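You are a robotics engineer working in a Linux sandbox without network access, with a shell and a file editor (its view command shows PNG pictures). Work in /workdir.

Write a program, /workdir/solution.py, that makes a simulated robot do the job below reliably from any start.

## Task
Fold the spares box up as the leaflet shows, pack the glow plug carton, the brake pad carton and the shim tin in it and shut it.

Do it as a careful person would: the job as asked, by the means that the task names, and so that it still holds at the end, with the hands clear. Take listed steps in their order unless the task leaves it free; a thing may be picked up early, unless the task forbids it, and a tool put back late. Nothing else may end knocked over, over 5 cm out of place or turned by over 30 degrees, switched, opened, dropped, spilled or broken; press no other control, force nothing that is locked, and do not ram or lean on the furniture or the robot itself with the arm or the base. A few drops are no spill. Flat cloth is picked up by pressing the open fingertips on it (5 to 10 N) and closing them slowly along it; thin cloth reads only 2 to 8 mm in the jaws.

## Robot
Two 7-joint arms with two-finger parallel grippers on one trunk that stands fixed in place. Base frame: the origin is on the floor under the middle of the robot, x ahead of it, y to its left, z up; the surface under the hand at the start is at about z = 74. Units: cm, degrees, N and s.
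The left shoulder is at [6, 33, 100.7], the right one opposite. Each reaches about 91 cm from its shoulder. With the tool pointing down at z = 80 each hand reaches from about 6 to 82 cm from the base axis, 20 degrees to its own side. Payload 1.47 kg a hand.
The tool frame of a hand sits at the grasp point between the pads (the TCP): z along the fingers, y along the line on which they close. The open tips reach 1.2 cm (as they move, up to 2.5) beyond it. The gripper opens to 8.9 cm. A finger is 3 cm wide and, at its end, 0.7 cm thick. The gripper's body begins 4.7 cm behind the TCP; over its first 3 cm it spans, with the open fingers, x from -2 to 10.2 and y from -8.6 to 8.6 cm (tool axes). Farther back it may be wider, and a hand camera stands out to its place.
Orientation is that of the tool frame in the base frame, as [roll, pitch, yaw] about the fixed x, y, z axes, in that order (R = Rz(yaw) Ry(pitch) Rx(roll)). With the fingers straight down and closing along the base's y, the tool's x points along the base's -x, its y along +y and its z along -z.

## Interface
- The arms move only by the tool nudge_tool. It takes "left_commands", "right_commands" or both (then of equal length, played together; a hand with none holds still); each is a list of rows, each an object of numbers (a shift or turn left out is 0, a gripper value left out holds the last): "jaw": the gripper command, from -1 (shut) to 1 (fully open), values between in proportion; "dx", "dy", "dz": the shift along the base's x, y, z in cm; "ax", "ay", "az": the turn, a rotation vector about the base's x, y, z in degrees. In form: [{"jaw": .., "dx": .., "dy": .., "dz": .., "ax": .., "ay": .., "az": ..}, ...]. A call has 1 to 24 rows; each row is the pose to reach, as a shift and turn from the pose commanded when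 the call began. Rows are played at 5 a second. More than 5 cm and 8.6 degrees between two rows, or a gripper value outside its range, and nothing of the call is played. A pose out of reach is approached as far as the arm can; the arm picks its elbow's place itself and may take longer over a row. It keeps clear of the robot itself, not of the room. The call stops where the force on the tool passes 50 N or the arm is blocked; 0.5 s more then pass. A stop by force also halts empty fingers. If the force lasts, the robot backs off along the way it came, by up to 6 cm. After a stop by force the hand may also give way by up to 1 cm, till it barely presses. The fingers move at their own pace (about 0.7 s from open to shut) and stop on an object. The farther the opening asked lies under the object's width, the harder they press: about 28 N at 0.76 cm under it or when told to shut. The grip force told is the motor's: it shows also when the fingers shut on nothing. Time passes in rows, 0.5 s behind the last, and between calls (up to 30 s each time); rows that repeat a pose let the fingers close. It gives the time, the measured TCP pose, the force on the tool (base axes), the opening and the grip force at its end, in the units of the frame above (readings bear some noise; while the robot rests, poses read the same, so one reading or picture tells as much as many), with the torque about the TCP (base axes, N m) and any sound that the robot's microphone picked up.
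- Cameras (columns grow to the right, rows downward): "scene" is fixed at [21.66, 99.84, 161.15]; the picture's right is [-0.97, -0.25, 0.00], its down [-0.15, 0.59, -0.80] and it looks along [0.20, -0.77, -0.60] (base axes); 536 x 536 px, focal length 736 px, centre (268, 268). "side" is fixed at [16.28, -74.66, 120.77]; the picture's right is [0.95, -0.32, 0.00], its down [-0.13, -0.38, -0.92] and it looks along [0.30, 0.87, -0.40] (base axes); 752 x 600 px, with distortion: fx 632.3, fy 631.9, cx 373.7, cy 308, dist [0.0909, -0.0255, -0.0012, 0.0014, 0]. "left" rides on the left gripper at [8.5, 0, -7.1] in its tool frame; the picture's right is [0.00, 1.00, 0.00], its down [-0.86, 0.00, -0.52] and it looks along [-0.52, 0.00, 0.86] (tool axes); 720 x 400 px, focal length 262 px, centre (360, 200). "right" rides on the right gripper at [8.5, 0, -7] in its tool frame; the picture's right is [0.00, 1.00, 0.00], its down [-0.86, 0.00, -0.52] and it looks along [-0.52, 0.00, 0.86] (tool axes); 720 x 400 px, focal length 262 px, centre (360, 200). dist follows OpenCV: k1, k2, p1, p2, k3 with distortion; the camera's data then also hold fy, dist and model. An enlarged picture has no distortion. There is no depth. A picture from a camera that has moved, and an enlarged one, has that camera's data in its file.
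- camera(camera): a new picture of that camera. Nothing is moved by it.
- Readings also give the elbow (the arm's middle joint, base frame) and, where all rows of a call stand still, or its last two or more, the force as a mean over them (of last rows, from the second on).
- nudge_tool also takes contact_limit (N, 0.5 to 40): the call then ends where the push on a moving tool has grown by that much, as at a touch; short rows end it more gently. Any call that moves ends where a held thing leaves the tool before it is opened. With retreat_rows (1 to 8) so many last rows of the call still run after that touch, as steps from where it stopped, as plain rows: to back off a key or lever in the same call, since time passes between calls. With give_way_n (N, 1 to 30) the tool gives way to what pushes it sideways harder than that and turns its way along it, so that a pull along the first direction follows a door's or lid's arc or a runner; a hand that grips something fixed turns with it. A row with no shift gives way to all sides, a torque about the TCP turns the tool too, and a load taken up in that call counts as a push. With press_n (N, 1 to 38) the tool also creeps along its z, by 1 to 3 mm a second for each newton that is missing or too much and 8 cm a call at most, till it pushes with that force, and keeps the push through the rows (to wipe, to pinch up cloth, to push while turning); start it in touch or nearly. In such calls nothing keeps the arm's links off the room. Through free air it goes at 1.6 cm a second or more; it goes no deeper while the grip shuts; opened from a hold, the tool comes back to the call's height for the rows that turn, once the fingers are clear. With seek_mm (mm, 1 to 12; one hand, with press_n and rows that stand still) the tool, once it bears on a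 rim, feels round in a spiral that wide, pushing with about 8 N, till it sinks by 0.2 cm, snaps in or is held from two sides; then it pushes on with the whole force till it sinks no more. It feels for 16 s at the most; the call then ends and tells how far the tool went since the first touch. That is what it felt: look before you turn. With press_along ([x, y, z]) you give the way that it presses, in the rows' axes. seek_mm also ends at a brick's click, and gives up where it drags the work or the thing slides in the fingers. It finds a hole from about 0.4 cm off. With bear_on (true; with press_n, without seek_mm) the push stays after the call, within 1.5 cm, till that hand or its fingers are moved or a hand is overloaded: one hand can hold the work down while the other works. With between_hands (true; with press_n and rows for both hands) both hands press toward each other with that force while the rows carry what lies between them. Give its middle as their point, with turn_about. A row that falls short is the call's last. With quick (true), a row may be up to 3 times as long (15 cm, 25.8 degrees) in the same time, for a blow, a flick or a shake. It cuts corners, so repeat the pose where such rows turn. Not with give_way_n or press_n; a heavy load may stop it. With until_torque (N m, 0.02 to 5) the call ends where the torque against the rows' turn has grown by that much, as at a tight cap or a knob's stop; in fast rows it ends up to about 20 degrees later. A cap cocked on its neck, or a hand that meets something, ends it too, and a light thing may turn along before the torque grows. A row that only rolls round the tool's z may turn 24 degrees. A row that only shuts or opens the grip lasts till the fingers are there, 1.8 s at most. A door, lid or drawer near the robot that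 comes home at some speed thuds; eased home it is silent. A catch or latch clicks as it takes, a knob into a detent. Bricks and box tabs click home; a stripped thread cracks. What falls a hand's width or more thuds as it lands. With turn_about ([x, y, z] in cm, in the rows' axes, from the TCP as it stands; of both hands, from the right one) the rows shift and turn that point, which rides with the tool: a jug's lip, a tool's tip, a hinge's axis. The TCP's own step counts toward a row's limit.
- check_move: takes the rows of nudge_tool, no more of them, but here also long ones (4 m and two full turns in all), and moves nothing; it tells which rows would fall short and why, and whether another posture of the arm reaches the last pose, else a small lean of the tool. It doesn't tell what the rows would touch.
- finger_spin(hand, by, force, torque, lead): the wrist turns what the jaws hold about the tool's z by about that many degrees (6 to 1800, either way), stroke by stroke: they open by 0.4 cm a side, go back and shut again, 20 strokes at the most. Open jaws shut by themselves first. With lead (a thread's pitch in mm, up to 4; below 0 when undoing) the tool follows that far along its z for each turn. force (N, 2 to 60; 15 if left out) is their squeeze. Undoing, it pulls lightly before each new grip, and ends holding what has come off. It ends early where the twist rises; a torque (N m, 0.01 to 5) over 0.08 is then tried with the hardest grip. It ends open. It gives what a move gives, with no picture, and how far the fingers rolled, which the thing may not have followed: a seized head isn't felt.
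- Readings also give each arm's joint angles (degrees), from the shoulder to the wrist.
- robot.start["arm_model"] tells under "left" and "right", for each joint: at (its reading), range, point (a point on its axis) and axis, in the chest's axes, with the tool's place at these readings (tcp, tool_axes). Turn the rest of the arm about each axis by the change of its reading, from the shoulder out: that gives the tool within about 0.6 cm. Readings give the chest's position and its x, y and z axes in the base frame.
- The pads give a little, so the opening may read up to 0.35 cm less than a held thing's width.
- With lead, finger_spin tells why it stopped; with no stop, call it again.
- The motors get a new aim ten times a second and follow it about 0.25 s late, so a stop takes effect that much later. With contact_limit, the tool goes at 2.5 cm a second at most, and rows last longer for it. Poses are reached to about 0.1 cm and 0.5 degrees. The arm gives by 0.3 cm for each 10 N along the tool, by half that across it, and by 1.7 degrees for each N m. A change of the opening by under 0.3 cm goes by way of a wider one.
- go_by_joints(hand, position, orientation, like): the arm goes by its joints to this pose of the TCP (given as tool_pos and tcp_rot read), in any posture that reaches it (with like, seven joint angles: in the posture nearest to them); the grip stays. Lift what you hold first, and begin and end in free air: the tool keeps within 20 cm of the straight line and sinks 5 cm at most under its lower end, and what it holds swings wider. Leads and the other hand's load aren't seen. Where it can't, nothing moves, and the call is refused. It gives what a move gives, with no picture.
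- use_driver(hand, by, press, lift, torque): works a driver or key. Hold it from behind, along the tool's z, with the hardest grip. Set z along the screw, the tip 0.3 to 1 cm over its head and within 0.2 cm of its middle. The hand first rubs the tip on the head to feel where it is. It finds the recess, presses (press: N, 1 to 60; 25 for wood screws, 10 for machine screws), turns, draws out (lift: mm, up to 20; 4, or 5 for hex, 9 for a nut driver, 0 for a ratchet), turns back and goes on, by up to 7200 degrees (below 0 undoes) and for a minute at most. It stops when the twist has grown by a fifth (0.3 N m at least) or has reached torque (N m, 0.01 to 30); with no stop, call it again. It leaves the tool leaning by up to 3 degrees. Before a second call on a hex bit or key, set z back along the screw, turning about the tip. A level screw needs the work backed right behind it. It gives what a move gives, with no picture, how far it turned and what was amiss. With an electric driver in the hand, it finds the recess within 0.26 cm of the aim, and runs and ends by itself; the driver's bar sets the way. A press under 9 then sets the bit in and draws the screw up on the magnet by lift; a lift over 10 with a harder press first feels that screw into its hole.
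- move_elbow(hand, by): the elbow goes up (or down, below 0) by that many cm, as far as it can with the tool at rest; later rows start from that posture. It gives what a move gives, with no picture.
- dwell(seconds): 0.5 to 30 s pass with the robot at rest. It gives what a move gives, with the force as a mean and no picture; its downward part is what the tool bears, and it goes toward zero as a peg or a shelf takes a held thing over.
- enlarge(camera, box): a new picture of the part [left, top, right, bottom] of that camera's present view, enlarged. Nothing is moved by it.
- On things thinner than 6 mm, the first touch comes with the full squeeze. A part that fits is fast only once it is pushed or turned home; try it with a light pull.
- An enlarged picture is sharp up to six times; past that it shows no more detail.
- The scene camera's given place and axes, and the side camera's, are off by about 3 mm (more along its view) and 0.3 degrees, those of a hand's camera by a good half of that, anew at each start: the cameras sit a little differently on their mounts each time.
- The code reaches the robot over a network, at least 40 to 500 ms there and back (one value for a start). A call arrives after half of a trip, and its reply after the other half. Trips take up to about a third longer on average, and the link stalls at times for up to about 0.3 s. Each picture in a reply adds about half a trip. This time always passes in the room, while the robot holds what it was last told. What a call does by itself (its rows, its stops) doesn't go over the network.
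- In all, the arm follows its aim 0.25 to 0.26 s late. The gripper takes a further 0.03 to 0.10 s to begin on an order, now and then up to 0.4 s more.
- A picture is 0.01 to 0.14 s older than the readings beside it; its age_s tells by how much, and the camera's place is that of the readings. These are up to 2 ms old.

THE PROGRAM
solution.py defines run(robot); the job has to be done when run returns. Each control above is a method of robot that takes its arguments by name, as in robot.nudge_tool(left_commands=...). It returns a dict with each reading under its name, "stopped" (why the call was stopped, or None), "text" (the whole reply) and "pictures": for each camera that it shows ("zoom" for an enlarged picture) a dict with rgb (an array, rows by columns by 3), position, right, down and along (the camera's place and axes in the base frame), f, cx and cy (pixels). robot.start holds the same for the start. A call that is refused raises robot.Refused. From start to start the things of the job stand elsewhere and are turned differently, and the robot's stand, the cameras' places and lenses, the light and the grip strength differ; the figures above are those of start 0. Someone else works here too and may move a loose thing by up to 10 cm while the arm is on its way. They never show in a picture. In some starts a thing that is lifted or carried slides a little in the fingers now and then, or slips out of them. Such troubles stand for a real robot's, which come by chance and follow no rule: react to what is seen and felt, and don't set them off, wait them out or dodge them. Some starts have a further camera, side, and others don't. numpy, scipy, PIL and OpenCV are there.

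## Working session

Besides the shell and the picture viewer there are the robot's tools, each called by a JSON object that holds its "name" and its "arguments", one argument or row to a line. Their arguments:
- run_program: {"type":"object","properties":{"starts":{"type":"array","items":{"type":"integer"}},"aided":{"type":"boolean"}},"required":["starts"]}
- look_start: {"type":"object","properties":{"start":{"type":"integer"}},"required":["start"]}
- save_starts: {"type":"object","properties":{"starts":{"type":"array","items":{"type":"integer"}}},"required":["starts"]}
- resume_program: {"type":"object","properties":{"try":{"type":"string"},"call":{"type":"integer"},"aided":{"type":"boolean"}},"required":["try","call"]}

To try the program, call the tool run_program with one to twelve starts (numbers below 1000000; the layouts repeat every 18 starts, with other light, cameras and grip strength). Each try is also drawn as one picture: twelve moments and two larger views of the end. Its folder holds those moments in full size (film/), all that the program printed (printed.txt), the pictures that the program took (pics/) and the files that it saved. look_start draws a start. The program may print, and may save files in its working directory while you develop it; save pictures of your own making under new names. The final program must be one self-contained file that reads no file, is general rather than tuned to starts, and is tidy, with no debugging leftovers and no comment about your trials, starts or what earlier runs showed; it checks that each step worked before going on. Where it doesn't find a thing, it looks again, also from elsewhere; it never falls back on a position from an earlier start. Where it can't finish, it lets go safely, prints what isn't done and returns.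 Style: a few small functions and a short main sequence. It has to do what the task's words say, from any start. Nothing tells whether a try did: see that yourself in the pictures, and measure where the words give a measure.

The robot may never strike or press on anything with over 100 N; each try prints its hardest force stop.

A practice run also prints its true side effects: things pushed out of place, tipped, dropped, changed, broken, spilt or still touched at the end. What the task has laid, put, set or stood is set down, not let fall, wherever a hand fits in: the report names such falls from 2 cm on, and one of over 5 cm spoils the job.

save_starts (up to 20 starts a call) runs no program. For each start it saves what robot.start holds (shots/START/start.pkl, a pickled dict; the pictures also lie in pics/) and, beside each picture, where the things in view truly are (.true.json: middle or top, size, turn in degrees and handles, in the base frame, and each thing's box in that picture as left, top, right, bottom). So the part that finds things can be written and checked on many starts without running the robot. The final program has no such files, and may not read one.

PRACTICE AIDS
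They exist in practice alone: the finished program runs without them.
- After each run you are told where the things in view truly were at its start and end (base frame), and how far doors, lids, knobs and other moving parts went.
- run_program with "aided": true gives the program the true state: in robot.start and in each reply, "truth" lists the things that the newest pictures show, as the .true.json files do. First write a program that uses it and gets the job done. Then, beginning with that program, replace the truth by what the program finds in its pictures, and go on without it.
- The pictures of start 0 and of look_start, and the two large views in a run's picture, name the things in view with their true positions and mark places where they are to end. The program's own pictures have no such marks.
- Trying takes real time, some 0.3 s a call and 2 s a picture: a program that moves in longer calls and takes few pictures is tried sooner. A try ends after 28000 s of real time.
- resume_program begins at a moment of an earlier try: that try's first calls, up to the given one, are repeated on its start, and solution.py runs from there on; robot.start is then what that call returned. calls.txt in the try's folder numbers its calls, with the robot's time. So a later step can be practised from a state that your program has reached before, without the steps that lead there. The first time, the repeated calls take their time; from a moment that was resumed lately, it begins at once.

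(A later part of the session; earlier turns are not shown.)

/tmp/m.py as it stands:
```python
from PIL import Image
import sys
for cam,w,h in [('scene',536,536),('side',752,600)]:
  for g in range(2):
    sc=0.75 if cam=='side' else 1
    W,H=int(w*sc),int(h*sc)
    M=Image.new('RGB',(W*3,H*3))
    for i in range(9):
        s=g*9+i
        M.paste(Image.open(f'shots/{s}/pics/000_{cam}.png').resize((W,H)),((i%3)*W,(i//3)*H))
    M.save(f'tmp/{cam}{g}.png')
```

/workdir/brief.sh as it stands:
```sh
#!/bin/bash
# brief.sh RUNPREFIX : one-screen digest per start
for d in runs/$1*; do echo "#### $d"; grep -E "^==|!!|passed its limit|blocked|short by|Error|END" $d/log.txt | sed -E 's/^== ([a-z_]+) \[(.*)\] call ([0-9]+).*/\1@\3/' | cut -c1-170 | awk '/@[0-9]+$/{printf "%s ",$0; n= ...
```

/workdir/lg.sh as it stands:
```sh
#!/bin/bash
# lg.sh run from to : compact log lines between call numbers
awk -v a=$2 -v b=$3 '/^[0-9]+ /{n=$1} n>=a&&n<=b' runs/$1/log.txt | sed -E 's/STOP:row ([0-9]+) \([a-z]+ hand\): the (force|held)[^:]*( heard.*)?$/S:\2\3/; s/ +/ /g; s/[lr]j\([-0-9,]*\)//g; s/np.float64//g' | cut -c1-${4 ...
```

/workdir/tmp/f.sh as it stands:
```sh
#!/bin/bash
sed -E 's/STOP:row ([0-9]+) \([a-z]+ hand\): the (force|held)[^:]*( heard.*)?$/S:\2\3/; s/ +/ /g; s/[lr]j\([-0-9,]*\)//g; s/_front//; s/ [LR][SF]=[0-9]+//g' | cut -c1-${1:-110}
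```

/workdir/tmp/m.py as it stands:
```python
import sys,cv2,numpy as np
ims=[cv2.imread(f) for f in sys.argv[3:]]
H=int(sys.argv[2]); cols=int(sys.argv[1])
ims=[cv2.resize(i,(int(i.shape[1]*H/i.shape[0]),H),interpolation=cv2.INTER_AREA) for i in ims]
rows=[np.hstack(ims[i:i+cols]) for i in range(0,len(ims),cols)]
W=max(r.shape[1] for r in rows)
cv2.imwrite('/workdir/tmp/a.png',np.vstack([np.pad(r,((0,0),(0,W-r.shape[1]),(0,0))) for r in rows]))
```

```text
truly, at the start (base frame, cm): spares box middle [35.7, 14.0, 74.1], turned -96.0 degrees; glow plug carton middle [31.9, 30.1, 74.9], turned 97.0 degrees; spares box inside top [35.9, 13.9, 74.3], turned -96.0 degrees; brake pad carton middle [56.6, 28.6, 74.9], turned 116.0 degrees; shim tin middle [41.3, -12.0, 74.9], turned -27.0 degrees; spares box right lid wing middle [53.0, 3.2, 74.1], turned to 0.0 degrees (shut 90.0, open 0.0); spares box right back ear middle [43.9, 3.2, 74.1], turned to 0.0 degrees (shut 90.0, open 0.0); spares box lid middle [53.7, 12.0, 74.1], turned to -0.0 degrees (shut 90.0, open 0.0); spares box back wall middle [45.0, 13.0, 74.1], turned to -0.0 degrees (shut 90.0, open 0.0); spares box lid flap middle [62.0, 11.2, 74.1], turned to 0.0 degrees (shut 90.0, open 0.0); spares box right side middle [34.6, 4.2, 74.1], turned to 0.0 degrees (shut 90.0, open 0.0); spares box left lid wing middle [54.9, 20.8, 74.1], turned to 0.0 degrees (shut 90.0, open 0.0); spares box left back ear middle [45.9, 22.7, 74.1], turned to 0.0 degrees (shut 90.0, open 0.0); spares box left side middle [36.7, 23.7, 74.1], turned to 0.0 degrees (shut 90.0, open 0.0); spares box right front ear middle [25.2, 5.2, 74.1], turned to -0.0 degrees (shut 90.0, open 0.0); spares box left front ear middle [27.2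, 24.7, 74.1], turned to -0.0 degrees (shut 90.0, open 0.0)
truly, at the end (base frame, cm): spares box middle [33.0, 8.5, 74.1], turned -90.0 degrees; glow plug carton middle [31.4, 4.9, 75.2], turned 0.0 degrees; spares box inside top [33.2, 8.5, 74.3], turned -90.0 degrees; brake pad carton middle [31.6, 12.4, 75.2], turned -180.0 degrees; shim tin middle [36.4, 8.8, 75.2], turned -12.0 degrees; sealed bearing middle [56.5, -38.0, 74.4], turned -90.0 degrees; spares box left lid wing middle [33.3, 15.8, 76.8], turned to 87.2 degrees (shut 90.0, open 0.0); spares box left side middle [33.0, 16.2, 76.3], turned to 89.0 degrees (shut 90.0, open 0.0); sealed bearing middle [56.5, -32.0, 74.4], turned -90.0 degrees; spares box left back ear middle [39.9, 13.8, 76.3], turned to 89.5 degrees (shut 90.0, open 0.0); spares box left front ear middle [26.2, 13.5, 76.3], turned to 89.5 degrees (shut 90.0, open 0.0); sealed bearing middle [62.5, -38.0, 74.4], turned -90.0 degrees; spares box lid middle [33.6, 8.5, 78.4], turned to 90.6 degrees (shut 90.0, open 0.0); sealed bearing middle [62.5, -32.0, 74.4], turned -90.0 degrees; spares box wall top middle [26.2, 8.5, 78.5], turned to 86.3 degrees (shut 90.0, open 0.0); spares box back wall middle [40.2, 8.5, 76.3], turned to 89.4 degrees (shut 90.0, open 0.0)
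truly, parts that move: spares box right lid wing turns from 90 (shut) to 0 (open) degrees: 0 at the start, 0 to 87.2 on the way, 87.2 at the end; spares box right back ear turns from 90 (shut) to 0 (open) degrees: 0 at the start, -26.9 to 162.2 on the way, 91.2 at the end; spares box lid turns from 90 (shut) to 0 (open) degrees: -0 at the start, -0.4 to 90.6 on the way, 90.6 at the end; spares box back wall turns from 90 (shut) to 0 (open) degrees: -0 at the start, -0.9 to 90.6 on the way, 89.4 at the end; spares box lid flap turns from 90 (shut) to 0 (open) degrees: 0 at the start, 0 to 114.6 on the way, 88.2 at the end; spares box right side turns from 90 (shut) to 0 (open) degrees: 0 at the start, 0 to 145.6 on the way, 89 at the end; spares box left lid wing turns from 90 (shut) to 0 (open) degrees: 0 at the start, -1.6 to 87.2 on the way, 87.2 at the end; spares box left back ear turns from 90 (shut) to 0 (open) degrees: 0 at the start, -27.9 to 162.9 on the way, 89.5 at the end
Mishap: stopped in row 5 (left hand): the force on the tool passed its limit at 50 N (the readings are from after the stop); the commanded pose is now the measured one
Mishap: the front wall is not locked
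The box is packed and shut.
END real 1438s RS=89 RF=90 RB=92 LS=89 LF=90 LB=90 FW=90 WT=86 IW=94 BW=89 LID=91 RW=87 LW=86 FL=88

start 12: the program ran to its end; ended at 673 s after 301 calls; force stops 0; side effects: none; picture: runs/060_start12/film.png
truly, at the start (base frame, cm): spares box middle [37.6, 3.3, 74.1], turned -121.0 degrees; glow plug carton middle [28.0, 22.4, 74.9], turned 103.0 degrees; spares box inside top [37.7, 3.3, 74.3], turned -121.0 degrees; brake pad carton middle [45.5, 21.5, 74.9], turned 108.0 degrees; shim tin middle [35.3, -18.1, 74.9], turned 146.0 degrees; spares box left side middle [42.6, 11.8, 74.1], turned to 0.0 degrees (shut 90.0, open 0.0); spares box left front ear middle [34.4, 16.6, 74.1], turned to -0.0 degrees (shut 90.0, open 0.0); spares box left back ear middle [50.6, 7.0, 74.1], turned to 0.0 degrees (shut 90.0, open 0.0); spares box right back ear middle [40.5, -9.8, 74.1], turned to 0.0 degrees (shut 90.0, open 0.0); spares box right side middle [32.5, -5.1, 74.1], turned to 0.0 degrees (shut 90.0, open 0.0); spares box right lid wing middle [48.8, -13.7, 74.1], turned to 0.0 degrees (shut 90.0, open 0.0); spares box back wall middle [45.6, -1.4, 74.1], turned to -0.0 degrees (shut 90.0, open 0.0); spares box front wall middle [29.6, 8.1, 74.1], turned to -0.0 degrees (shut 90.0, open 0.0); spares box wall top middle [27.4, 9.4, 74.1], turned to -0.0 degrees (shut 90.0, open 0.0); spares box lid middle [53.1, -6.0, 74.1], turned to 0.0 degrees (shut 90.0, open 0.0); spares box inner wall middle [25.3, 10.7, 74.1], turned to 0.0 degrees (shut 90.0, open 0.0)
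truly, at the end (base frame, cm): spares box middle [34.1, 3.4, 74.1], turned -91.0 degrees; glow plug carton middle [32.3, -0.8, 75.2], turned 0.0 degrees; spares box inside top [34.3, 3.4, 74.3], turned -91.0 degrees; brake pad carton middle [32.8, 7.6, 75.2], turned 0.0 degrees; shim tin middle [37.3, 3.8, 75.2], turned 160.0 degrees; sealed bearing middle [51.5, -43.0, 74.4], turned -90.0 degrees; sealed bearing middle [51.5, -37.0, 74.4], turned -90.0 degrees; sealed bearing middle [57.5, -43.0, 74.4], turned -90.0 degrees; sealed bearing middle [57.5, -37.0, 74.4], turned -90.0 degrees; spares box left lid wing middle [34.3, 10.6, 76.8], turned to 87.2 degrees (shut 90.0, open 0.0); spares box left side middle [34.2, 11.1, 76.3], turned to 89.0 degrees (shut 90.0, open 0.0); input shaft middle [66.0, -35.5, 78.3], turned -90.0 degrees; geared output shaft middle [66.0, -42.5, 77.3], turned -90.0 degrees; spares box left back ear middle [41.0, 8.5, 76.3], turned to 89.7 degrees (shut 90.0, open 0.0); spares box left front ear middle [27.3, 8.4, 76.3], turned to 89.5 degrees (shut 90.0, open 0.0); spares box lid middle [34.6, 3.4, 78.5], turned to 89.6 degrees (shut 90.0, open 0.0)
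truly, parts that move: spares box left side turns from 90 (shut) to 0 (open) degrees: 0 at the start, 0 to 146.5 on the way, 89 at the end; spares box left front ear turns from 90 (shut) to 0 (open) degrees: -0 at the start, -27.9 to 163.4 on the way, 89.5 at the end; spares box left back ear turns from 90 (shut) to 0 (open) degrees: 0 at the start, -27.9 to 162 on the way, 89.7 at the end; spares box right back ear turns from 90 (shut) to 0 (open) degrees: 0 at the start, -26.3 to 163.6 on the way, 89.7 at the end; spares box right side turns from 90 (shut) to 0 (open) degrees: 0 at the start, 0 to 145.4 on the way, 89 at the end; spares box right lid wing turns from 90 (shut) to 0 (open) degrees: 0 at the start, -0.2 to 93.4 on the way, 87.2 at the end; spares box back wall turns from 90 (shut) to 0 (open) degrees: -0 at the start, -0.8 to 90.6 on the way, 90.3 at the end; spares box front wall turns from 90 (shut) to 0 (open) degrees: -0 at the start, -0.2 to 90.6 on the way, 89.4 at the end
Mishap: a place is out of reach
Mishap: a place is out of reach
The box is packed and shut.
END real 1094s RS=88 RF=90 RB=89 LS=88 LF=90 LB=90 WT=84 IW=97 FW=91 BW=90 LID=90 RW=86 LW=86 FL=89

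start 13: the program ran to its end; ended at 586 s after 281 calls; force stops 0; side effects: none; picture: runs/060_start13/film.png
truly, at the start (base frame, cm): spares box middle [45.2, -3.0, 74.1], turned -60.0 degrees; glow plug carton middle [41.8, 18.2, 74.9], turned -18.0 degrees; spares box inside top [45.3, -2.9, 74.3], turned -60.0 degrees; brake pad carton middle [56.2, 20.7, 74.9], turned 12.0 degrees; shim tin middle [44.5, -24.3, 74.9], turned 170.0 degrees; spares box left back ear middle [48.4, 10.1, 74.1], turned to 0.0 degrees (shut 90.0, open 0.0); spares box left lid wing middle [56.8, 13.8, 74.1], turned to 0.0 degrees (shut 90.0, open 0.0); spares box left side middle [40.3, 5.5, 74.1], turned to 0.0 degrees (shut 90.0, open 0.0); spares box right front ear middle [41.8, -16.3, 74.1], turned to -0.0 degrees (shut 90.0, open 0.0); spares box back wall middle [53.3, 1.6, 74.1], turned to -0.0 degrees (shut 90.0, open 0.0); spares box lid middle [60.9, 6.0, 74.1], turned to 0.0 degrees (shut 90.0, open 0.0); spares box right side middle [50.1, -11.5, 74.1], turned to 0.0 degrees (shut 90.0, open 0.0); spares box front wall middle [37.1, -7.7, 74.1], turned to -0.0 degrees (shut 90.0, open 0.0); spares box wall top middle [34.9, -8.9, 74.1], turned to -0.0 degrees (shut 90.0, open 0.0); spares box inner wall middle [32.8, -10.1, 74.1], turned to 0.0 degrees (shut 90.0, open 0.0); spares box left front ear middle [32.1, 0.7, 74.1], turned to -0.0 degrees (shut 90.0, open 0.0)
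truly, at the end (base frame, cm): spares box middle [37.8, -2.8, 74.1], turned -90.0 degrees; glow plug carton middle [35.9, -6.8, 75.2], turned -1.0 degrees; spares box inside top [38.0, -2.8, 74.3], turned -90.0 degrees; brake pad carton middle [36.1, 1.3, 75.2], turned -1.0 degrees; shim tin middle [41.0, -2.4, 75.2], turned -176.0 degrees; sealed bearing middle [61.5, -42.0, 74.4], turned -90.0 degrees; sealed bearing middle [61.5, -48.0, 74.4], turned -90.0 degrees; spares box right lid wing middle [38.0, -10.0, 76.8], turned to 87.2 degrees (shut 90.0, open 0.0); spares box right side middle [37.8, -10.4, 76.3], turned to 89.0 degrees (shut 90.0, open 0.0); spares box right front ear middle [30.9, -7.7, 76.3], turned to 89.5 degrees (shut 90.0, open 0.0); spares box right back ear middle [44.6, -8.0, 76.3], turned to 89.7 degrees (shut 90.0, open 0.0); sealed bearing middle [67.5, -42.0, 74.4], turned -90.0 degrees; sealed bearing middle [67.5, -48.0, 74.4], turned -90.0 degrees; spares box left side middle [37.8, 4.9, 76.3], turned to 89.0 degrees (shut 90.0, open 0.0); spares box left lid wing middle [38.0, 4.5, 76.8], turned to 87.2 degrees (shut 90.0, open 0.0); spares box lid middle [38.3, -2.8, 78.4], turned to 89.8 degrees (shut 90.0, open 0.0)
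truly, parts that move: spares box left back ear turns from 90 (shut) to 0 (open) degrees: 0 at the start, -26.1 to 162.3 on the way, 89.7 at the end; spares box left lid wing turns from 90 (shut) to 0 (open) degrees: 0 at the start, -0.1 to 96.8 on the way, 87.2 at the end; spares box left side turns from 90 (shut) to 0 (open) degrees: 0 at the start, 0 to 145.3 on the way, 89 at the end; spares box right front ear turns from 90 (shut) to 0 (open) degrees: -0 at the start, -30.1 to 165.8 on the way, 89.5 at the end; spares box back wall turns from 90 (shut) to 0 (open) degrees: -0 at the start, -0.7 to 90.6 on the way, 90.3 at the end; spares box lid turns from 90 (shut) to 0 (open) degrees: 0 at the start, -0.2 to 89.8 on the way, 89.8 at the end; spares box right side turns from 90 (shut) to 0 (open) degrees: 0 at the start, 0 to 147 on the way, 89 at the end; spares box front wall turns from 90 (shut) to 0 (open) degrees: -0 at the start, -0.2 to 90.7 on the way, 89.3 at the end
The box is packed and shut.
END real 1008s LS=88 LF=90 LB=90 RS=88 RF=90 RB=90 WT=88 IW=92 FW=91 BW=91 LID=90 LW=86 RW=86 FL=91

start 14: the program ran to its end; ended at 708 s after 295 calls; force stops 0; side effects: none; picture: runs/060_start14/film.png
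truly, at the start (base frame, cm): spares box middle [40.5, 1.7, 74.1], turned -74.0 degrees; glow plug carton middle [55.0, 20.3, 74.9], turned 96.0 degrees; spares box inside top [40.7, 1.7, 74.3], turned -74.0 degrees; brake pad carton middle [29.0, 19.8, 74.9], turned -76.0 degrees; shim tin middle [36.2, -22.4, 74.9], turned -163.0 degrees; spares box left back ear middle [46.8, 13.6, 74.1], turned to 0.0 degrees (shut 90.0, open 0.0); spares box left lid wing middle [55.9, 15.1, 74.1], turned to 0.0 degrees (shut 90.0, open 0.0); spares box right side middle [43.1, -7.8, 74.1], turned to 0.0 degrees (shut 90.0, open 0.0); spares box left side middle [37.9, 11.1, 74.1], turned to 0.0 degrees (shut 90.0, open 0.0); spares box right back ear middle [52.0, -5.3, 74.1], turned to 0.0 degrees (shut 90.0, open 0.0); spares box right front ear middle [33.9, -10.3, 74.1], turned to -0.0 degrees (shut 90.0, open 0.0); spares box back wall middle [49.5, 4.2, 74.1], turned to -0.0 degrees (shut 90.0, open 0.0); spares box lid middle [58.0, 6.5, 74.1], turned to 0.0 degrees (shut 90.0, open 0.0); spares box front wall middle [31.5, -0.8, 74.1], turned to -0.0 degrees (shut 90.0, open 0.0); spares box lid flap middle [66.0, 8.8, 74.1], turned to 0.0 degrees (shut 90.0, open 0.0); spares box wall top middle [29.1, -1.5, 74.1], turned to -0.0 degrees (shut 90.0, open 0.0)
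truly, at the end (base frame, cm): spares box middle [36.0, 1.2, 74.1], turned -87.0 degrees; glow plug carton middle [34.0, -3.4, 75.2], turned 2.0 degrees; spares box inside top [36.2, 1.2, 74.3], turned -87.0 degrees; brake pad carton middle [34.0, 4.8, 75.2], turned -177.0 degrees; shim tin middle [39.4, 1.3, 75.2], turned -145.0 degrees; sealed bearing middle [56.5, -42.0, 74.4], turned -90.0 degrees; sealed bearing middle [56.5, -48.0, 74.4], turned -90.0 degrees; sealed bearing middle [62.5, -42.0, 74.4], turned -90.0 degrees; sealed bearing middle [62.5, -48.0, 74.4], turned -90.0 degrees; spares box left lid wing middle [35.9, 8.5, 76.8], turned to 87.3 degrees (shut 90.0, open 0.0); spares box left side middle [35.6, 8.9, 76.3], turned to 89.0 degrees (shut 90.0, open 0.0); spares box right side middle [36.4, -6.5, 76.3], turned to 89.5 degrees (shut 90.0, open 0.0); spares box right lid wing middle [36.7, -6.0, 76.8], turned to 87.4 degrees (shut 90.0, open 0.0); spares box left back ear middle [42.6, 6.8, 76.3], turned to 89.6 degrees (shut 90.0, open 0.0); spares box left front ear middle [28.9, 5.8, 76.3], turned to 89.5 degrees (shut 90.0, open 0.0); input shaft middle [71.0, -40.5, 78.3], turned -90.0 degrees
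truly, parts that move: spares box left back ear turns from 90 (shut) to 0 (open) degrees: 0 at the start, -26.8 to 162.9 on the way, 89.6 at the end; spares box left lid wing turns from 90 (shut) to 0 (open) degrees: 0 at the start, 0 to 87.3 on the way, 87.3 at the end; spares box right side turns from 90 (shut) to 0 (open) degrees: 0 at the start, 0 to 154.4 on the way, 89.5 at the end; spares box left side turns from 90 (shut) to 0 (open) degrees: 0 at the start, 0 to 145.6 on the way, 89 at the end; spares box right back ear turns from 90 (shut) to 0 (open) degrees: 0 at the start, -58.5 to 163.8 on the way, 91.8 at the end; spares box right front ear turns from 90 (shut) to 0 (open) degrees: -0 at the start, -58.6 to 162.1 on the way, 89.5 at the end; spares box back wall turns from 90 (shut) to 0 (open) degrees: -0 at the start, -0.9 to 90.6 on the way, 89 at the end; spares box lid turns from 90 (shut) to 0 (open) degrees: 0 at the start, -0.3 to 91.1 on the way, 91.1 at the end
The box is packed and shut.
END real 1201s LS=89 LF=89 LB=90 RS=90 RF=90 RB=92 WT=87 IW=92 FW=90 BW=89 LID=91 LW=87 RW=88 FL=88

start 15: the program ran to its end; ended at 670 s after 281 calls; force stops 0; side effects: none; picture: runs/060_start15/film.png
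truly, at the start (base frame, cm): spares box middle [42.2, -8.3, 74.1], turned -88.0 degrees; glow plug carton middle [28.6, 8.2, 74.9], turned -116.0 degrees; spares box inside top [42.4, -8.3, 74.3], turned -88.0 degrees; brake pad carton middle [39.1, 10.6, 74.9], turned -67.0 degrees; shim tin middle [38.6, -27.0, 74.9], turned 32.0 degrees; spares box left side middle [41.8, 1.5, 74.1], turned to 0.0 degrees (shut 90.0, open 0.0); spares box left front ear middle [32.3, 1.1, 74.1], turned to -0.0 degrees (shut 90.0, open 0.0); spares box right side middle [42.7, -18.1, 74.1], turned to 0.0 degrees (shut 90.0, open 0.0); spares box right front ear middle [33.1, -18.5, 74.1], turned to -0.0 degrees (shut 90.0, open 0.0); spares box left back ear middle [51.1, 1.9, 74.1], turned to 0.0 degrees (shut 90.0, open 0.0); spares box right back ear middle [51.9, -17.7, 74.1], turned to 0.0 degrees (shut 90.0, open 0.0); spares box front wall middle [32.9, -8.7, 74.1], turned to -0.0 degrees (shut 90.0, open 0.0); spares box wall top middle [30.4, -8.8, 74.1], turned to -0.0 degrees (shut 90.0, open 0.0); spares box inner wall middle [28.0, -8.9, 74.1], turned to 0.0 degrees (shut 90.0, open 0.0); spares box back wall middle [51.5, -7.9, 74.1], turned to -0.0 degrees (shut 90.0, open 0.0); spares box left lid wing middle [60.2, 1.3, 74.1], turned to 0.0 degrees (shut 90.0, open 0.0)
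truly, at the end (base frame, cm): spares box middle [36.3, -5.8, 74.1], turned -92.0 degrees; glow plug carton middle [34.1, -9.8, 75.2], turned 178.0 degrees; spares box inside top [36.5, -5.8, 74.3], turned -92.0 degrees; brake pad carton middle [34.9, -1.7, 75.2], turned -3.0 degrees; shim tin middle [39.5, -5.6, 75.2], turned 44.0 degrees; sealed bearing middle [51.5, -47.0, 74.4], turned -90.0 degrees; sealed bearing middle [51.5, -53.0, 74.4], turned -90.0 degrees; sealed bearing middle [57.5, -47.0, 74.4], turned -90.0 degrees; spares box right lid wing middle [36.3, -13.1, 76.8], turned to 87.2 degrees (shut 90.0, open 0.0); spares box right side middle [36.1, -13.5, 76.3], turned to 89.0 degrees (shut 90.0, open 0.0); sealed bearing middle [57.5, -53.0, 74.4], turned -90.0 degrees; spares box right back ear middle [42.9, -11.2, 76.3], turned to 90.6 degrees (shut 90.0, open 0.0); spares box right front ear middle [29.3, -10.6, 76.3], turned to 89.5 degrees (shut 90.0, open 0.0); input shaft middle [66.0, -45.5, 78.3], turned -90.0 degrees; spares box lid middle [36.8, -5.8, 78.4], turned to 90.1 degrees (shut 90.0, open 0.0); spares box wall top middle [29.4, -5.6, 78.5], turned to 88.3 degrees (shut 90.0, open 0.0)
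truly, parts that move: spares box left side turns from 90 (shut) to 0 (open) degrees: 0 at the start, 0 to 145.6 on the way, 89 at the end; spares box left front ear turns from 90 (shut) to 0 (open) degrees: -0 at the start, -26.9 to 160.6 on the way, 89.5 at the end; spares box right side turns from 90 (shut) to 0 (open) degrees: 0 at the start, 0 to 144.8 on the way, 89 at the end; spares box right front ear turns from 90 (shut) to 0 (open) degrees: -0 at the start, -24.6 to 161.2 on the way, 89.5 at the end; spares box left back ear turns from 90 (shut) to 0 (open) degrees: 0 at the start, -26.9 to 161.1 on the way, 89.5 at the end; spares box right back ear turns from 90 (shut) to 0 (open) degrees: 0 at the start, -24.5 to 162 on the way, 90.6 at the end; spares box front wall turns from 90 (shut) to 0 (open) degrees: -0 at the start, -0.3 to 90.7 on the way, 89.3 at the end; spares box wall top turns from 90 (shut) to 0 (open) degrees: -0 at the start, -0 to 90.6 on the way, 88.3 at the end
The box is packed and shut.
END real 1146s LS=89 LF=90 LB=89 RS=88 RF=90 RB=91 WT=89 IW=92 FW=89 BW=91 LID=90 LW=86 RW=86 FL=90

start 16: the program ran to its end; ended at 581 s after 270 calls; force stops 0; side effects: none; picture: runs/060_start16/film.png
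truly, at the start (base frame, cm): spares box middle [48.9, -8.7, 74.1], turned -89.0 degrees; glow plug carton middle [35.3, 8.7, 74.9], turned 99.0 degrees; spares box inside top [49.1, -8.6, 74.3], turned -89.0 degrees; brake pad carton middle [64.9, 8.0, 74.9], turned 165.0 degrees; shim tin middle [47.4, -27.4, 74.9], turned 141.0 degrees; spares box right side middle [49.1, -18.5, 74.1], turned to 0.0 degrees (shut 90.0, open 0.0); spares box right front ear middle [39.5, -18.6, 74.1], turned to -0.0 degrees (shut 90.0, open 0.0); spares box right back ear middle [58.3, -18.3, 74.1], turned to 0.0 degrees (shut 90.0, open 0.0); spares box left side middle [48.8, 1.2, 74.1], turned to 0.0 degrees (shut 90.0, open 0.0); spares box front wall middle [39.6, -8.8, 74.1], turned to -0.0 degrees (shut 90.0, open 0.0); spares box left front ear middle [39.3, 1.0, 74.1], turned to -0.0 degrees (shut 90.0, open 0.0); spares box back wall middle [58.2, -8.5, 74.1], turned to -0.0 degrees (shut 90.0, open 0.0); spares box wall top middle [37.1, -8.8, 74.1], turned to -0.0 degrees (shut 90.0, open 0.0); spares box right lid wing middle [67.4, -17.2, 74.1], turned to 0.0 degrees (shut 90.0, open 0.0); spares box inner wall middle [34.7, -8.9, 74.1], turned to 0.0 degrees (shut 90.0, open 0.0); spares box left back ear middle [58.0, 1.3, 74.1], turned to 0.0 degrees (shut 90.0, open 0.0)
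truly, at the end (base frame, cm): spares box middle [38.6, -5.9, 74.1], turned -94.0 degrees; glow plug carton middle [36.3, -9.7, 75.2], turned -5.0 degrees; spares box inside top [38.8, -5.9, 74.3], turned -94.0 degrees; brake pad carton middle [37.6, -1.3, 75.2], turned -4.0 degrees; shim tin middle [41.7, -5.4, 75.2], turned 154.0 degrees; spares box right lid wing middle [38.3, -13.1, 76.8], turned to 87.2 degrees (shut 90.0, open 0.0); spares box right side middle [38.1, -13.5, 76.3], turned to 89.0 degrees (shut 90.0, open 0.0); spares box right front ear middle [31.4, -10.4, 76.3], turned to 89.5 degrees (shut 90.0, open 0.0); spares box right back ear middle [45.1, -11.6, 76.3], turned to 89.7 degrees (shut 90.0, open 0.0); sealed bearing middle [61.5, -52.0, 74.4], turned -90.0 degrees; spares box lid middle [39.1, -5.9, 78.5], turned to 89.6 degrees (shut 90.0, open 0.0); spares box wall top middle [31.8, -5.4, 78.5], turned to 86.0 degrees (shut 90.0, open 0.0); sealed bearing middle [61.5, -58.0, 74.4], turned -90.0 degrees; spares box lid flap middle [32.4, -5.5, 76.7], turned to 89.0 degrees (shut 90.0, open 0.0); spares box inner wall middle [32.1, -5.4, 76.4], turned to 94.6 degrees (shut 90.0, open 0.0); spares box front wall middle [31.4, -5.4, 76.3], turned to 89.4 degrees (shut 90.0, open 0.0)
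truly, parts that move: spares box right side turns from 90 (shut) to 0 (open) degrees: 0 at the start, 0 to 144.8 on the way, 89 at the end; spares box right front ear turns from 90 (shut) to 0 (open) degrees: -0 at the start, -24.8 to 167.4 on the way, 89.5 at the end; spares box right back ear turns from 90 (shut) to 0 (open) degrees: 0 at the start, -24.8 to 162 on the way, 89.7 at the end; spares box left side turns from 90 (shut) to 0 (open) degrees: 0 at the start, 0 to 143.6 on the way, 89 at the end; spares box front wall turns from 90 (shut) to 0 (open) degrees: -0 at the start, -0.2 to 90.7 on the way, 89.4 at the end; spares box left front ear turns from 90 (shut) to 0 (open) degrees: -0 at the start, -21.4 to 166.3 on the way, 89.5 at the end; spares box back wall turns from 90 (shut) to 0 (open) degrees: -0 at the start, -0.8 to 90.6 on the way, 90.3 at the end; spares box wall top turns from 90 (shut) to 0 (open) degrees: -0 at the start, -0 to 89.4 on the way, 86 at the end
The box is packed and shut.
END real 1021s LS=88 LF=90 LB=90 RS=88 RF=90 RB=90 WT=86 IW=95 FW=89 BW=91 LID=90 RW=86 LW=86 FL=89
```

```bash
cd /workdir && cp -r src tmp/src_060 && for s in 1 11 12; do ./brief.sh 060_start$s | grep -v "^END" | cut -c1-330; done | awk '/#### runs\/060_start(10|13|14|15|16)/{skip=1} /#### runs\/060_start(1|11|12)$/{n[$2]++; skip=(n[$2]>1)} !skip'; grep -h "out of reach" runs/060_start*/log.txt | grep -v '!!' | cut -c1-330
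```

```text
#### runs/060_start1
hold_down@16 raise_side@26 hold_down@43 raise_side@54 fold_ears@72 hold_down@85 fold_ears@96 lock_front@109 
122 stand_front r(-17.7,-1.0,5.4)w0.56    right hand out of reach, approached as far as the arm can: row 16 (row 16: the arm would meet the other arm; short by 0.7 cm and
122 !! Mishap: a place is out of reach
124 let_go r(-18.0,-1.1,7.3)    right hand out of reach, approached as far as the arm can: row 2 (row 2: the arm would meet the other arm; short by 0.8 cm and 0.0 degrees
127 rest r(-18.0,-1.2,9.9)    right hand out of reach, approached as far as the arm can: row 1 (row 1: the arm would meet the other arm; short by 0.5 cm and 0.0 degrees) 
hold_down@141 fold_ears@151 lock_front@151 raise_back@182 pack@201 pack_spare@201 pack_spare@214 pack_spare@227 bring_round@240 crease_wings@249 lower_lid@261 crease_flap@274 tuck_flap@285 press_lid@297 
306 !! The box is packed and shut.

#### runs/060_start11
hold_down@16 raise_side@26 hold_down@43 raise_side@54 
57 lift_edge l(2.0,13.4,-0.0) r(0.8,-2.5,1.1)F(1,-1,3)   STOP:row 6 (left hand): the force on the tool passed its limit at 50  lj(-107,-4)
60 lift_edge l(2.1,12.2,-0.0)F(1,1,1)  box(35.8, 11.4, -5.0, 0)  STOP:row 5 (left hand): the force on the tool passed its limit at 50  lj(-105,-5)
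60 !! Mishap: stopped in row 5 (left hand): the force on the tool passed its limit at 50 N (the readings are from after the stop); the commanded pose is now the measured 
hold_down@69 raise_side@79 fold_ears@96 hold_down@109 fold_ears@120 lock_front@133 
259 !! Mishap: the front wall is not locked
hold_down@269 fold_ears@279 lock_front@279 
293 stand_front r(-18.9,0.1,1.0)    right hand out of reach, approached as far as the arm can: row 1 (row 1: the arm would meet the robot's body; short by 0.9 cm and 0.0 
raise_back@322 pack@341 pack_spare@341 pack_spare@355 pack_spare@371 bring_round@384 crease_wings@393 lower_lid@405 crease_flap@418 tuck_flap@429 press_lid@442 
451 !! The box is packed and shut.

#### runs/060_start12
hold_down@8 raise_side@18 hold_down@35 raise_side@46 fold_ears@64 hold_down@77 fold_ears@88 lock_front@101 raise_back@157 
158 raise_back l(-0.7,11.1,15.2)w6.31 r(0.6,-12.0,12.8)w5.07    right hand out of reach, approached as far as the arm can: row 4 (row 4: the arm would meet the robot's bo
158 !! Mishap: a place is out of reach
159 let_go r(0.8,-11.9,10.4)w5.07    right hand out of reach, approached as far as the arm can: row 6 (row 6: the arm would meet the robot's body; short by 0.5 cm and 0.0
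raise_back@168 pack@187 pack_spare@187 pack_spare@201 pack_spare@215 bring_round@228 crease_wings@237 
238 crease_wings l(16.5,13.6,20.1)w5.06 r(15.2,-13.0,20.8)w4.96    right hand out of reach, approached as far as the arm can: row 5 (row 5: joint 6 at its end (1 is at th
238 !! Mishap: a place is out of reach
239 let_go r(15.3,-13.5,21.1)    right hand out of reach, approached as far as the arm can: row 1 (row 1: joint 3, 6 at its end (1 is at the shoulder); short by 0.4 cm an
crease_wings@245 lower_lid@257 crease_flap@270 tuck_flap@281 press_lid@292 
301 !! The box is packed and shut.

122 stand_front r(-17.7,-1.0,5.4)w0.56    right hand out of reach, approached as far as the arm can: row 16 (row 16: the arm would meet the other arm; short by 0.7 cm and 3.0 degrees) [[-68, 65, 74, 128, -40, 53, -88], [38, 49, 50, 88, -48, 63, 123]]
124 let_go r(-18.0,-1.1,7.3)    right hand out of reach, approached as far as the arm can: row 2 (row 2: the arm would meet the other arm; short by 0.8 cm and 0.0 degrees) [[-68, 65, 74, 128, -40, 53, -88], [38, 47, 51, 88, -46, 65, 122]]
127 rest r(-18.0,-1.2,9.9)    right hand out of reach, approached as far as the arm can: row 1 (row 1: the arm would meet the other arm; short by 0.5 cm and 0.0 degrees) [[-74, 61, 83, 123, -32, 66, -91], [38, 45, 52, 87, -44, 67, 121]]
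293 stand_front r(-18.9,0.1,1.0)    right hand out of reach, approached as far as the arm can: row 1 (row 1: the arm would meet the robot's body; short by 0.9 cm and 0.0 degrees) rj(-42,-38) [[-72, 54, 71, 150, -49, 22, -55], [-42, -38, 120, 126, 42, 42, 55]]
158 raise_back l(-0.7,11.1,15.2)w6.31 r(0.6,-12.0,12.8)w5.07    right hand out of reach, approached as far as the arm can: row 4 (row 4: the arm would meet the robot's body; short by 1.7 cm and 1.0 degrees) [[-69, 63, 96, 128, -34, 66, -73], [-118, 35, 151, 178, -1, -2, -26]]
159 let_go r(0.8,-11.9,10.4)w5.07    right hand out of reach, approached as far as the arm can: row 6 (row 6: the arm would meet the robot's body; short by 0.5 cm and 0.0 degrees) [[-69, 62, 96, 128, -34, 66, -73], [-90, 31, 142, 172, 66, -14, -79]]
238 crease_wings l(16.5,13.6,20.1)w5.06 r(15.2,-13.0,20.8)w4.96    right hand out of reach, approached as far as the arm can: row 5 (row 5: joint 6 at its end (1 is at the shoulder); short by 1.6 cm and 3.0 degrees) rj(-170,-56) [[-42, 44, 62, 88, 3, 83, -68], [-170, -56, 173, 47, -137, -95, 103]]
239 let_go r(15.3,-13.5,21.1)    right hand out of reach, approached as far as the arm can: row 1 (row 1: joint 3, 6 at its end (1 is at the shoulder); short by 0.4 cm and 0.0 degrees rj(-170,-56) [[-42, 44, 62, 88, 3, 83, -68], [-170, -56, 172, 46, -136, -96, 103]]
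```

```bash
cd /workdir && awk '/^== lock_front/{p=1} /^== raise_back/{p=0} p' runs/060_start11/log.txt | grep -vE "hold_down|spares" | tmp/f.sh 125 | sed -E 's/agree.*//' | head -100
```

```text
== lock ['right'] call 133 t=272.2
134 lift_edge r(-17.5,0.2,2.4)w0.00 
135 lift_edge r(-17.6,-0.1,0.7) 
136 lift_edge r(-17.4,-0.1,-0.3) 
137 lift_edge r(-17.3,-0.2,0.1) 
138 lift_edge r(-16.4,-0.2,-0.0)F(-1,1,2) FW=2 WT=-3 IW=-4 
139 lift_edge r(-16.1,-0.2,0.1) 
140 lift_edge r(-15.4,-0.2,0.1)F(-2,-1,3) 
141 lift_edge r(-14.8,-0.2,0.2)F(-3,0,3) 
142 lift_edge r(-14.4,-0.1,0.2)F(-3,-0,3) 
143 lift_edge r(-11.4,-0.3,3.9) IW=-2 
144 lift_edge r(-15.5,-0.1,4.8) 
145 lock r(-8.2,-9.7,15.7)w8.89 
147 LOOK15 err(-0.01,-0.05,-0.2) FW=-0/1 WT=4/-2 IW=-4/-2 
148 lift_edge r(-17.1,0.1,2.5)w0.00 
149 lift_edge r(-17.4,0.0,0.6) 
150 lift_edge r(-17.5,0.0,-0.6) 
151 lift_edge r(-17.5,-0.1,0.0) 
152 lift_edge r(-16.7,-0.1,0.1) 
153 lift_edge r(-16.2,-0.2,0.0)F(-1,1,2) 
154 lift_edge r(-15.6,-0.1,0.0)F(-2,0,4) IW=-4 
155 lift_edge r(-15.1,-0.2,0.1)F(-3,-2,4) 
156 lift_edge r(-14.8,-0.1,0.1)F(-4,-2,6) 
157 lift_edge r(-11.6,-0.2,3.5) WT=-2 IW=-1 
158 lift_edge r(-15.9,-0.2,4.4) 
159 lock r(-8.0,-9.6,15.3)w8.87 
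161 LOOK16 err(0.01,-0.05,-0.2) FW=-0/1 WT=4/-2 IW=-5/-1 
162 lift_edge r(-17.6,-0.2,2.5)w0.00 
163 lift_edge r(-17.2,-0.0,0.7) 
164 lift_edge r(-17.3,0.1,-0.4) 
165 lift_edge r(-17.3,0.1,-0.1) 
166 lift_edge r(-16.4,0.1,0.1)F(-1,0,2) IW=-3 
167 lift_edge r(-15.9,0.2,0.1)F(-2,0,3) 
168 lift_edge r(-15.4,0.2,0.1) 
169 lift_edge r(-14.8,0.2,0.2)F(-2,0,3) 
170 lift_edge r(-14.3,0.1,0.2)F(-1,1,2) 
171 lift_edge r(-11.4,0.1,3.9) IW=-2 
172 lift_edge r(-15.4,0.1,4.8) 
173 lock r(-7.9,-9.3,15.3)w8.91 
175 LOOK17 err(0.03,-0.05,-0.2) FW=-0/1 WT=3/-2 IW=-4/-2 
176 lift_edge r(-17.6,0.1,2.4)w0.01 
177 lift_edge r(-17.4,0.1,0.7) 
178 lift_edge r(-17.2,-0.1,-0.2) 
179 lift_edge r(-17.3,-0.2,0.1) 
180 lift_edge r(-16.4,-0.1,0.1) 
181 lift_edge r(-15.9,-0.1,0.2) 
182 lift_edge r(-15.3,-0.2,0.2)F(-0,1,2) 
183 lift_edge r(-14.8,-0.2,0.2)F(-2,0,2) 
184 lift_edge r(-14.1,-0.1,0.2)F(-2,1,2) 
185 lift_edge r(-11.2,-0.0,4.3) 
186 lift_edge r(-15.1,-0.1,5.1) 
187 lock r(-7.9,-9.8,15.8)w8.88 
189 LOOK18 err(0.06,-0.04,-0.2) FW=-1/1 WT=4/-1 IW=-5/-2 
190 lift_edge r(-17.4,0.3,2.5)w0.00 
191 lift_edge r(-17.7,-0.2,0.5) 
192 lift_edge r(-17.5,-0.2,-0.5) 
193 lift_edge r(-17.4,-0.3,0.1) 
194 lift_edge r(-16.6,-0.2,0.2) 
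195 lift_edge r(-15.9,-0.2,0.2)F(1,0,2) 
196 lift_edge r(-15.4,-0.2,0.1)F(-2,0,2) IW=-3 
197 lift_edge r(-15.0,-0.2,0.1)F(-2,0,3) 
198 lift_edge r(-14.5,-0.2,0.2)F(-3,-0,4) 
199 lift_edge r(-11.5,-0.1,3.8) IW=-2 
200 lift_edge r(-15.8,-0.3,4.6) 
201 lock r(-7.8,-9.7,15.3)w8.87 box(36.1, 11.1, -5.0, 0) 
203 LOOK19 err(-0.02,-0.04,-0.2) FW=-0/1 WT=4/-2 IW=-5/-2 
204 lift_edge r(-17.8,-0.1,2.6)w0.00 
205 lift_edge r(-17.6,-0.0,0.7) 
206 lift_edge r(-17.3,0.1,-0.3) 
207 lift_edge r(-17.3,0.1,-0.0) 
208 lift_edge r(-16.4,0.1,0.1)F(-2,1,2) 
209 lift_edge r(-16.0,0.1,0.1)F(-1,2,2) IW=-3 
210 lift_edge r(-15.4,0.2,0.2)F(-1,-0,3) 
211 lift_edge r(-14.8,0.1,0.1)F(-2,0,3) 
212 lift_edge r(-14.4,0.1,0.2)F(-3,-1,4) 
213 lift_edge r(-11.3,0.1,4.0) IW=-2 
214 lift_edge r(-15.5,0.1,4.8) 
215 lock r(-7.6,-9.4,15.7)w8.90 
217 LOOK20 err(-0.03,-0.04,-0.2) FW=-1/1 WT=4/-2 IW=-4/-2 
218 lift_edge r(-17.5,0.1,2.6)w0.02 
219 lift_edge r(-17.4,-0.1,0.8) 
220 lift_edge r(-17.6,0.0,-0.4) 
221 lift_edge r(-17.6,-0.0,0.0) 
222 lift_edge r(-16.8,0.0,-0.0) 
223 lift_edge r(-16.1,-0.1,0.0)F(-2,-1,3) IW=-4 
224 lift_edge r(-15.8,-0.0,0.0)F(-2,-1,3) WT=-3 
225 lift_edge r(-15.3,-0.0,0.1)F(-2,-1,3) 
226 lift_edge r(-14.8,0.0,0.1)F(-3,-1,5) 
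227 lift_edge r(-11.9,0.1,3.8) WT=-2 IW=-1 
228 lift_edge r(-16.1,-0.0,4.5) 
229 lock r(-8.3,-9.4,15.4)w8.87 
231 LOOK21 err(-0.01,-0.04,-0.2) FW=-0/1 WT=5/-2 IW=-7/-1 
232 lift_edge r(-17.3,-0.1,2.6)w0.00 
233 lift_edge r(-17.5,-0.1,0.6) 
234 lift_edge r(-17.5,-0.0,-0.5) 
235 lift_edge r(-17.5,-0.1,0.1) 
236 lift_edge r(-16.6,0.1,0.1) IW=-3 
237 lift_edge r(-16.0,0.0,0.1)F(1,-1,1) 
238 lift_edge r(-15.6,-0.1,0.1)F(-2,-0,3) 
239 lift_edge r(-15.1,-0.0,0.1)F(-3,-0,3) 
```

```bash
cd /workdir && for d in runs/060_start*; do echo "## $d: $(grep -oE '^[0-9]+ [a-z_]+ .*[lr]j\([-0-9,]+\)' $d/log.txt | sed -E 's/^([0-9]+) ([a-z_]+) .*([lr]j\([-0-9,]+\))/\2 \3/' | awk '{if($1!=p){printf "%s:%s ",$1,$2}; p=$1}' | cut -c1-700)"; done; ./lg.sh 060_start11 52 61; ./lg.sh 060_start1 118 123 200
```

```text
## runs/060_start0: pinch_ear:rj(-22,-26) look_over_side:rj(-6,-9) pinch_ear:lj(-20,-18) stand_front:lj(-48,-8) roll_front:lj(-57,-8) pinch_front:lj(-63,-11) press_front:lj(-111,-11) lock_front:lj(-111,-11) raise_back:rj(-2,-9) pack_spare:rj(-35,-38) pack:rj(-13,-10) pack_spare:rj(-35,-38) pack:rj(-12,-12) pack_spare:lj(-74,-53) pack:rj(-24,-13) crease_wings:lj(-136,-48) shut:rj(-6,-11) lower_lid:lj(-108,-28) shut:rj(-5,-13) backed:lj(-80,-6) crease_flap:lj(-86,-9) shut:rj(-5,-17) tuck_flap:lj(-78,-2) shut:rj(-4,-20) press_lid:rj(-6,-16) shut:rj(-2,-20) let_go:rj(-3,-21) stand_back:rj(-28,-37) 
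## runs/060_start1: find_blank:rj(-70,-4) stand_front:rj(-60,-47) roll_front:rj(-70,-38) pinch_front:rj(-65,-37) press_front:rj(-92,-22) lock_front:rj(-92,-22) pack:rj(0,-26) pack_spare:rj(-24,-36) pack:rj(1,-26) pack_spare:rj(-10,-3) pack:rj(6,-25) bring_round:rj(-25,-12) shut:rj(2,-9) backed:rj(-24,-28) tuck_flap:rj(-38,-31) press_lid:rj(-69,-23) 
## runs/060_start10: pack_spare:lj(-72,-10) bring_round:lj(-99,-46) pinch_front_wall:lj(-101,-50) bring_round:lj(-79,-28) shut:lj(-40,-18) backed:lj(-52,-32) crease_flap:lj(-57,-32) shut:lj(-21,-23) backed:lj(-16,-66) tuck_flap:lj(-25,-52) shut:lj(-5,-20) let_go:lj(4,-19) stand_back:lj(-24,-36) 
## runs/060_start11: find_blank:rj(-67,-2) lift_edge:lj(-107,-1) pinch_ear:lj(-14,-48) look_over_side:lj(17,-23) hold_down:lj(26,-2) pinch_ear:rj(-6,-4) look_over_side:rj(16,-12) lock_front:rj(26,-24) let_go:rj(20,-32) rest:rj(20,-35) lock_front:rj(21,-25) stand_front:rj(-35,-37) roll_front:rj(-49,-24) pinch_front:rj(-48,-25) press_front:rj(-94,-15) lock_front:rj(-95,-15) pack_spare:rj(-145,46) bring_round:rj(-88,-20) pinch_front_wall:rj(-89,-25) bring_round:rj(-90,-23) shut:rj(-6,-18) backed:rj(-14,-42) tuck_flap:rj(-26,-41) press_lid:rj(-54,-25) shut:rj(11,-23) let_go:rj(10,-24) stand_back:rj(-21,-36) 
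## runs/060_start12: find_blank:rj(43,-34) hold_down:rj(50,-28) lift_edge:rj(14,-0) raise_side:rj(15,-4) overfold_side:rj(19,-12) look_over_side:rj(48,-27) hold_down:rj(47,-27) pinch_ear:rj(27,-8) look_over_side:rj(51,-28) lock_front:rj(52,-30) roll_front:rj(-63,-25) pinch_front:rj(-59,-21) press_front:rj(-99,-11) lock_front:rj(-99,-11) raise_back:rj(-57,-34) pack_spare:rj(-101,-25) pack:rj(-59,-41) pack_spare:rj(-101,-23) pack:rj(-58,-40) pack_spare:lj(-147,45) pack:rj(-46,-29) bring_round:rj(-83,-60) pinch_front_wall:rj(-84,-64) bring_round:rj(-84,-56) crease_wings:rj(-170,-56) let_go:rj(-170,-56) crease_flap:rj(-1,-14) shut:rj(12,-25) backed:rj(-5,-52) tuck_flap:rj(-17,-48) shut:rj(2,-27) press_lid:rj(-44,-22
## runs/060_start13: lift_edge:lj(-91,-15) raise_side:lj(-86,-13) overfold_side:lj(-99,-21) look_over_side:lj(11,-16) lock_front:lj(23,-21) stand_front:lj(-59,-35) roll_front:lj(-71,-28) pinch_front:lj(-68,-27) lock_front:lj(-95,-24) roll_front:lj(-88,-23) pinch_front:lj(-88,-20) press_front:lj(-111,-16) lock_front:lj(-111,-16) pack_spare:lj(-93,-12) pack:lj(-19,-31) pack_spare:lj(-32,-37) pack:lj(-10,-29) shut:rj(-42,-26) tuck_flap:lj(-67,-4) shut:rj(-39,-29) press_lid:rj(-42,-24) shut:rj(-40,-31) let_go:rj(-40,-31) stand_back:rj(-60,-45) 
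## runs/060_start14: lift_edge:lj(-92,-4) raise_side:lj(-91,-0) overfold_side:lj(-92,-14) pinch_ear:rj(-22,-17) look_over_side:rj(-12,-1) pinch_ear:lj(-86,-21) look_over_side:lj(6,-23) lock_front:lj(20,-39) stand_front:lj(-26,-35) roll_front:lj(-31,-21) pinch_front:lj(-33,-25) lock_front:lj(-75,-17) roll_front:lj(-74,-4) pinch_front:lj(-76,-4) press_front:lj(-105,-5) lock_front:lj(-104,-5) raise_back:rj(-14,-3) pack_spare:rj(-46,-41) pack:rj(-22,-2) pack_spare:rj(-46,-41) pack:rj(-22,-3) pack_spare:rj(-33,-23) pack:rj(-49,-5) bring_round:rj(-64,-46) pinch_front_wall:lj(-86,-15) bring_round:lj(-86,-12) shut:rj(-21,-15) backed:rj(-21,-3) crease_flap:rj(0,-19) shut:rj(6,-18) tuck_flap:lj(-81,-1) shut:rj(6,-19) let_
## runs/060_start15: lift_edge:rj(-98,-15) raise_side:rj(-96,-14) overfold_side:rj(-107,-16) pinch_ear:rj(-19,-27) look_over_side:rj(-7,-11) lock_front:lj(7,-17) stand_front:lj(-44,-28) roll_front:lj(-57,-21) pinch_front:lj(-60,-23) lock_front:lj(-95,-25) roll_front:lj(-82,-15) pinch_front:lj(-85,-15) press_front:lj(-108,-17) lock_front:lj(-108,-17) raise_back:rj(-0,-12) pack_spare:rj(-28,-37) pack:rj(-7,-12) pack_spare:rj(-28,-36) pack:rj(-6,-12) pack_spare:lj(-146,46) pack:rj(-16,-12) bring_round:rj(-33,-37) pinch_front_wall:lj(-92,-27) bring_round:lj(-91,-24) crease_wings:lj(-140,-51) shut:rj(3,-13) lower_lid:lj(-110,-30) shut:rj(4,-16) backed:lj(-83,-8) crease_flap:lj(-88,-12) shut:rj(5,-23) tuck_flap:lj(-75
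## runs/060_start16: pinch_ear:rj(-39,-16) pack_spare:rj(-56,-44) pack:lj(-121,-10) pack_spare:rj(-56,-44) pack:lj(-121,-9) pack_spare:lj(-146,45) pack:lj(-107,-12) bring_round:rj(-68,-50) pinch_front_wall:lj(-94,-38) bring_round:lj(-83,-29) shut:rj(-31,-14) crease_flap:lj(-3,-0) shut:rj(-30,-26) backed:lj(-16,-45) tuck_flap:lj(-31,-43) shut:rj(-30,-27) press_lid:rj(-34,-21) shut:rj(-31,-28) let_go:rj(-31,-28) stand_back:rj(-51,-42) 
## runs/060_start4: pinch_ear:lj(-37,-12) look_over_side:lj(-16,-8) lock_front:lj(0,-22) stand_front:lj(-52,-28) roll_front:lj(-63,-20) pinch_front:lj(-67,-22) press_front:lj(-120,-14) lock_front:lj(-120,-14) pack_spare:lj(-113,-30) bring_round:lj(-101,-19) pinch_front_wall:lj(-102,-25) bring_round:lj(-95,-13) shut:lj(-39,-18) backed:rj(-65,-12) crease_flap:rj(-71,-16) shut:rj(-4,-13) backed:rj(-13,-49) tuck_flap:rj(-26,-44) shut:rj(-13,-15) press_lid:lj(-40,-24) shut:rj(-2,-14) let_go:lj(-36,-29) stand_back:rj(-29,-36) 
## runs/060_start8: lift_edge:rj(-96,-6) raise_side:rj(-95,-3) overfold_side:rj(-99,-15) pinch_ear:rj(-86,-19) look_over_side:rj(15,-22) lock_front:rj(25,-29) stand_front:rj(-51,-36) roll_front:rj(-61,-27) pinch_front:rj(-57,-26) lock_front:rj(-87,-22) roll_front:rj(-84,-19) pinch_front:rj(-84,-15) press_front:rj(-112,-12) lock_front:rj(-112,-12) pack:rj(-18,-37) bring_round:rj(-68,-32) pinch_front_wall:rj(-73,-36) bring_round:rj(-72,-26) shut:rj(-4,-13) crease_flap:rj(15,-11) shut:rj(18,-19) backed:rj(-6,-42) tuck_flap:rj(-23,-39) shut:rj(-0,-21) press_lid:lj(-43,-22) shut:rj(7,-20) let_go:lj(-38,-27) stand_back:rj(-21,-36) 
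## runs/060_start9: lift_edge:rj(-92,-14) raise_side:rj(-90,-12) overfold_side:rj(-102,-18) pinch_ear:lj(-39,-10) raise_back:lj(-100,-17) pack_spare:lj(-55,-58) pack:lj(-98,-23) pack_spare:lj(-11,-52) bring_round:lj(-41,-39) shut:lj(-2,-7) crease_flap:lj(21,-8) shut:lj(19,-11) backed:lj(-4,-37) tuck_flap:lj(-24,-34) press_lid:rj(-76,-5) 
52 hold_down r(0.8,-2.5,1.0)F(0,1,31) 
54 LOOK6 err(-0.01,-0.12,-0.3) agree [1.01, 1.0] 0.2s
== raise_side ['left', 2] call 54 t=109.5
55 lift_edge l(2.0,13.0,2.5)w0.00 
56 lift_edge l(1.9,13.3,0.7) 
57 lift_edge l(2.0,13.4,-0.0) r(0.8,-2.5,1.1)F(1,-1,3) S:force
58 lift_edge l(2.0,13.4,-0.0)F(-3,1,5) 
59 lift_edge l(2.1,12.6,-0.0)F(-5,9,15) r(0.8,-2.6,1.1)F(0,-0,3) 
60 lift_edge l(2.1,12.2,-0.0)F(1,1,1) box(35.8, 11.4, -5.0, 0) S:force
60 !! Mishap: stopped in row 5 (left hand): the force on the tool passed its limit at 50 N (the readings are from after the stop); the comma
61 let_go r(0.6,-7.1,7.7) 
118 lift_edge r(-17.9,-0.0,4.4) WT=2 IW=24 
119 lock_front r(-8.0,-9.4,15.5)w8.87 
121 LOOK12 err(-0.05,-0.09,0.5) FW=1/-0 WT=-2/2 IW=26/24 agree [0.92, 0.97] 0.3s
122 stand_front r(-17.7,-1.0,5.4)w0.56 right hand out of reach, approached as far as the arm can: row 16 (row 16: the arm would meet the other arm; short by 0.7 cm and 3.0 degrees) [[-68, 65, 74, 128,
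122 !! Mishap: a place is out of reach
123 let_go r(-17.7,-0.9,5.4)w1.77 
```

```bash
cd /workdir && ls shots/17/pics shots/11/pics | head -20; python3 tmp/m.py 3 400 shots/17/pics/000_scene.png shots/11/pics/000_scene.png shots/10/pics/000_scene.png; cat tmp/m.py | tail -3
```

```text
shots/11/pics:
000_left.json
000_left.png
000_left.true.json
000_right.json
000_right.png
000_right.true.json
000_scene.json
000_scene.png
000_scene.true.json
000_side.json
000_side.png
000_side.true.json

shots/17/pics:
000_left.json
000_left.png
000_left.true.json
000_right.json
000_right.png
rows=[np.hstack(ims[i:i+cols]) for i in range(0,len(ims),cols)]
W=max(r.shape[1] for r in rows)
cv2.imwrite('/workdir/tmp/a.png',np.vstack([np.pad(r,((0,0),(0,W-r.shape[1]),(0,0))) for r in rows]))
```

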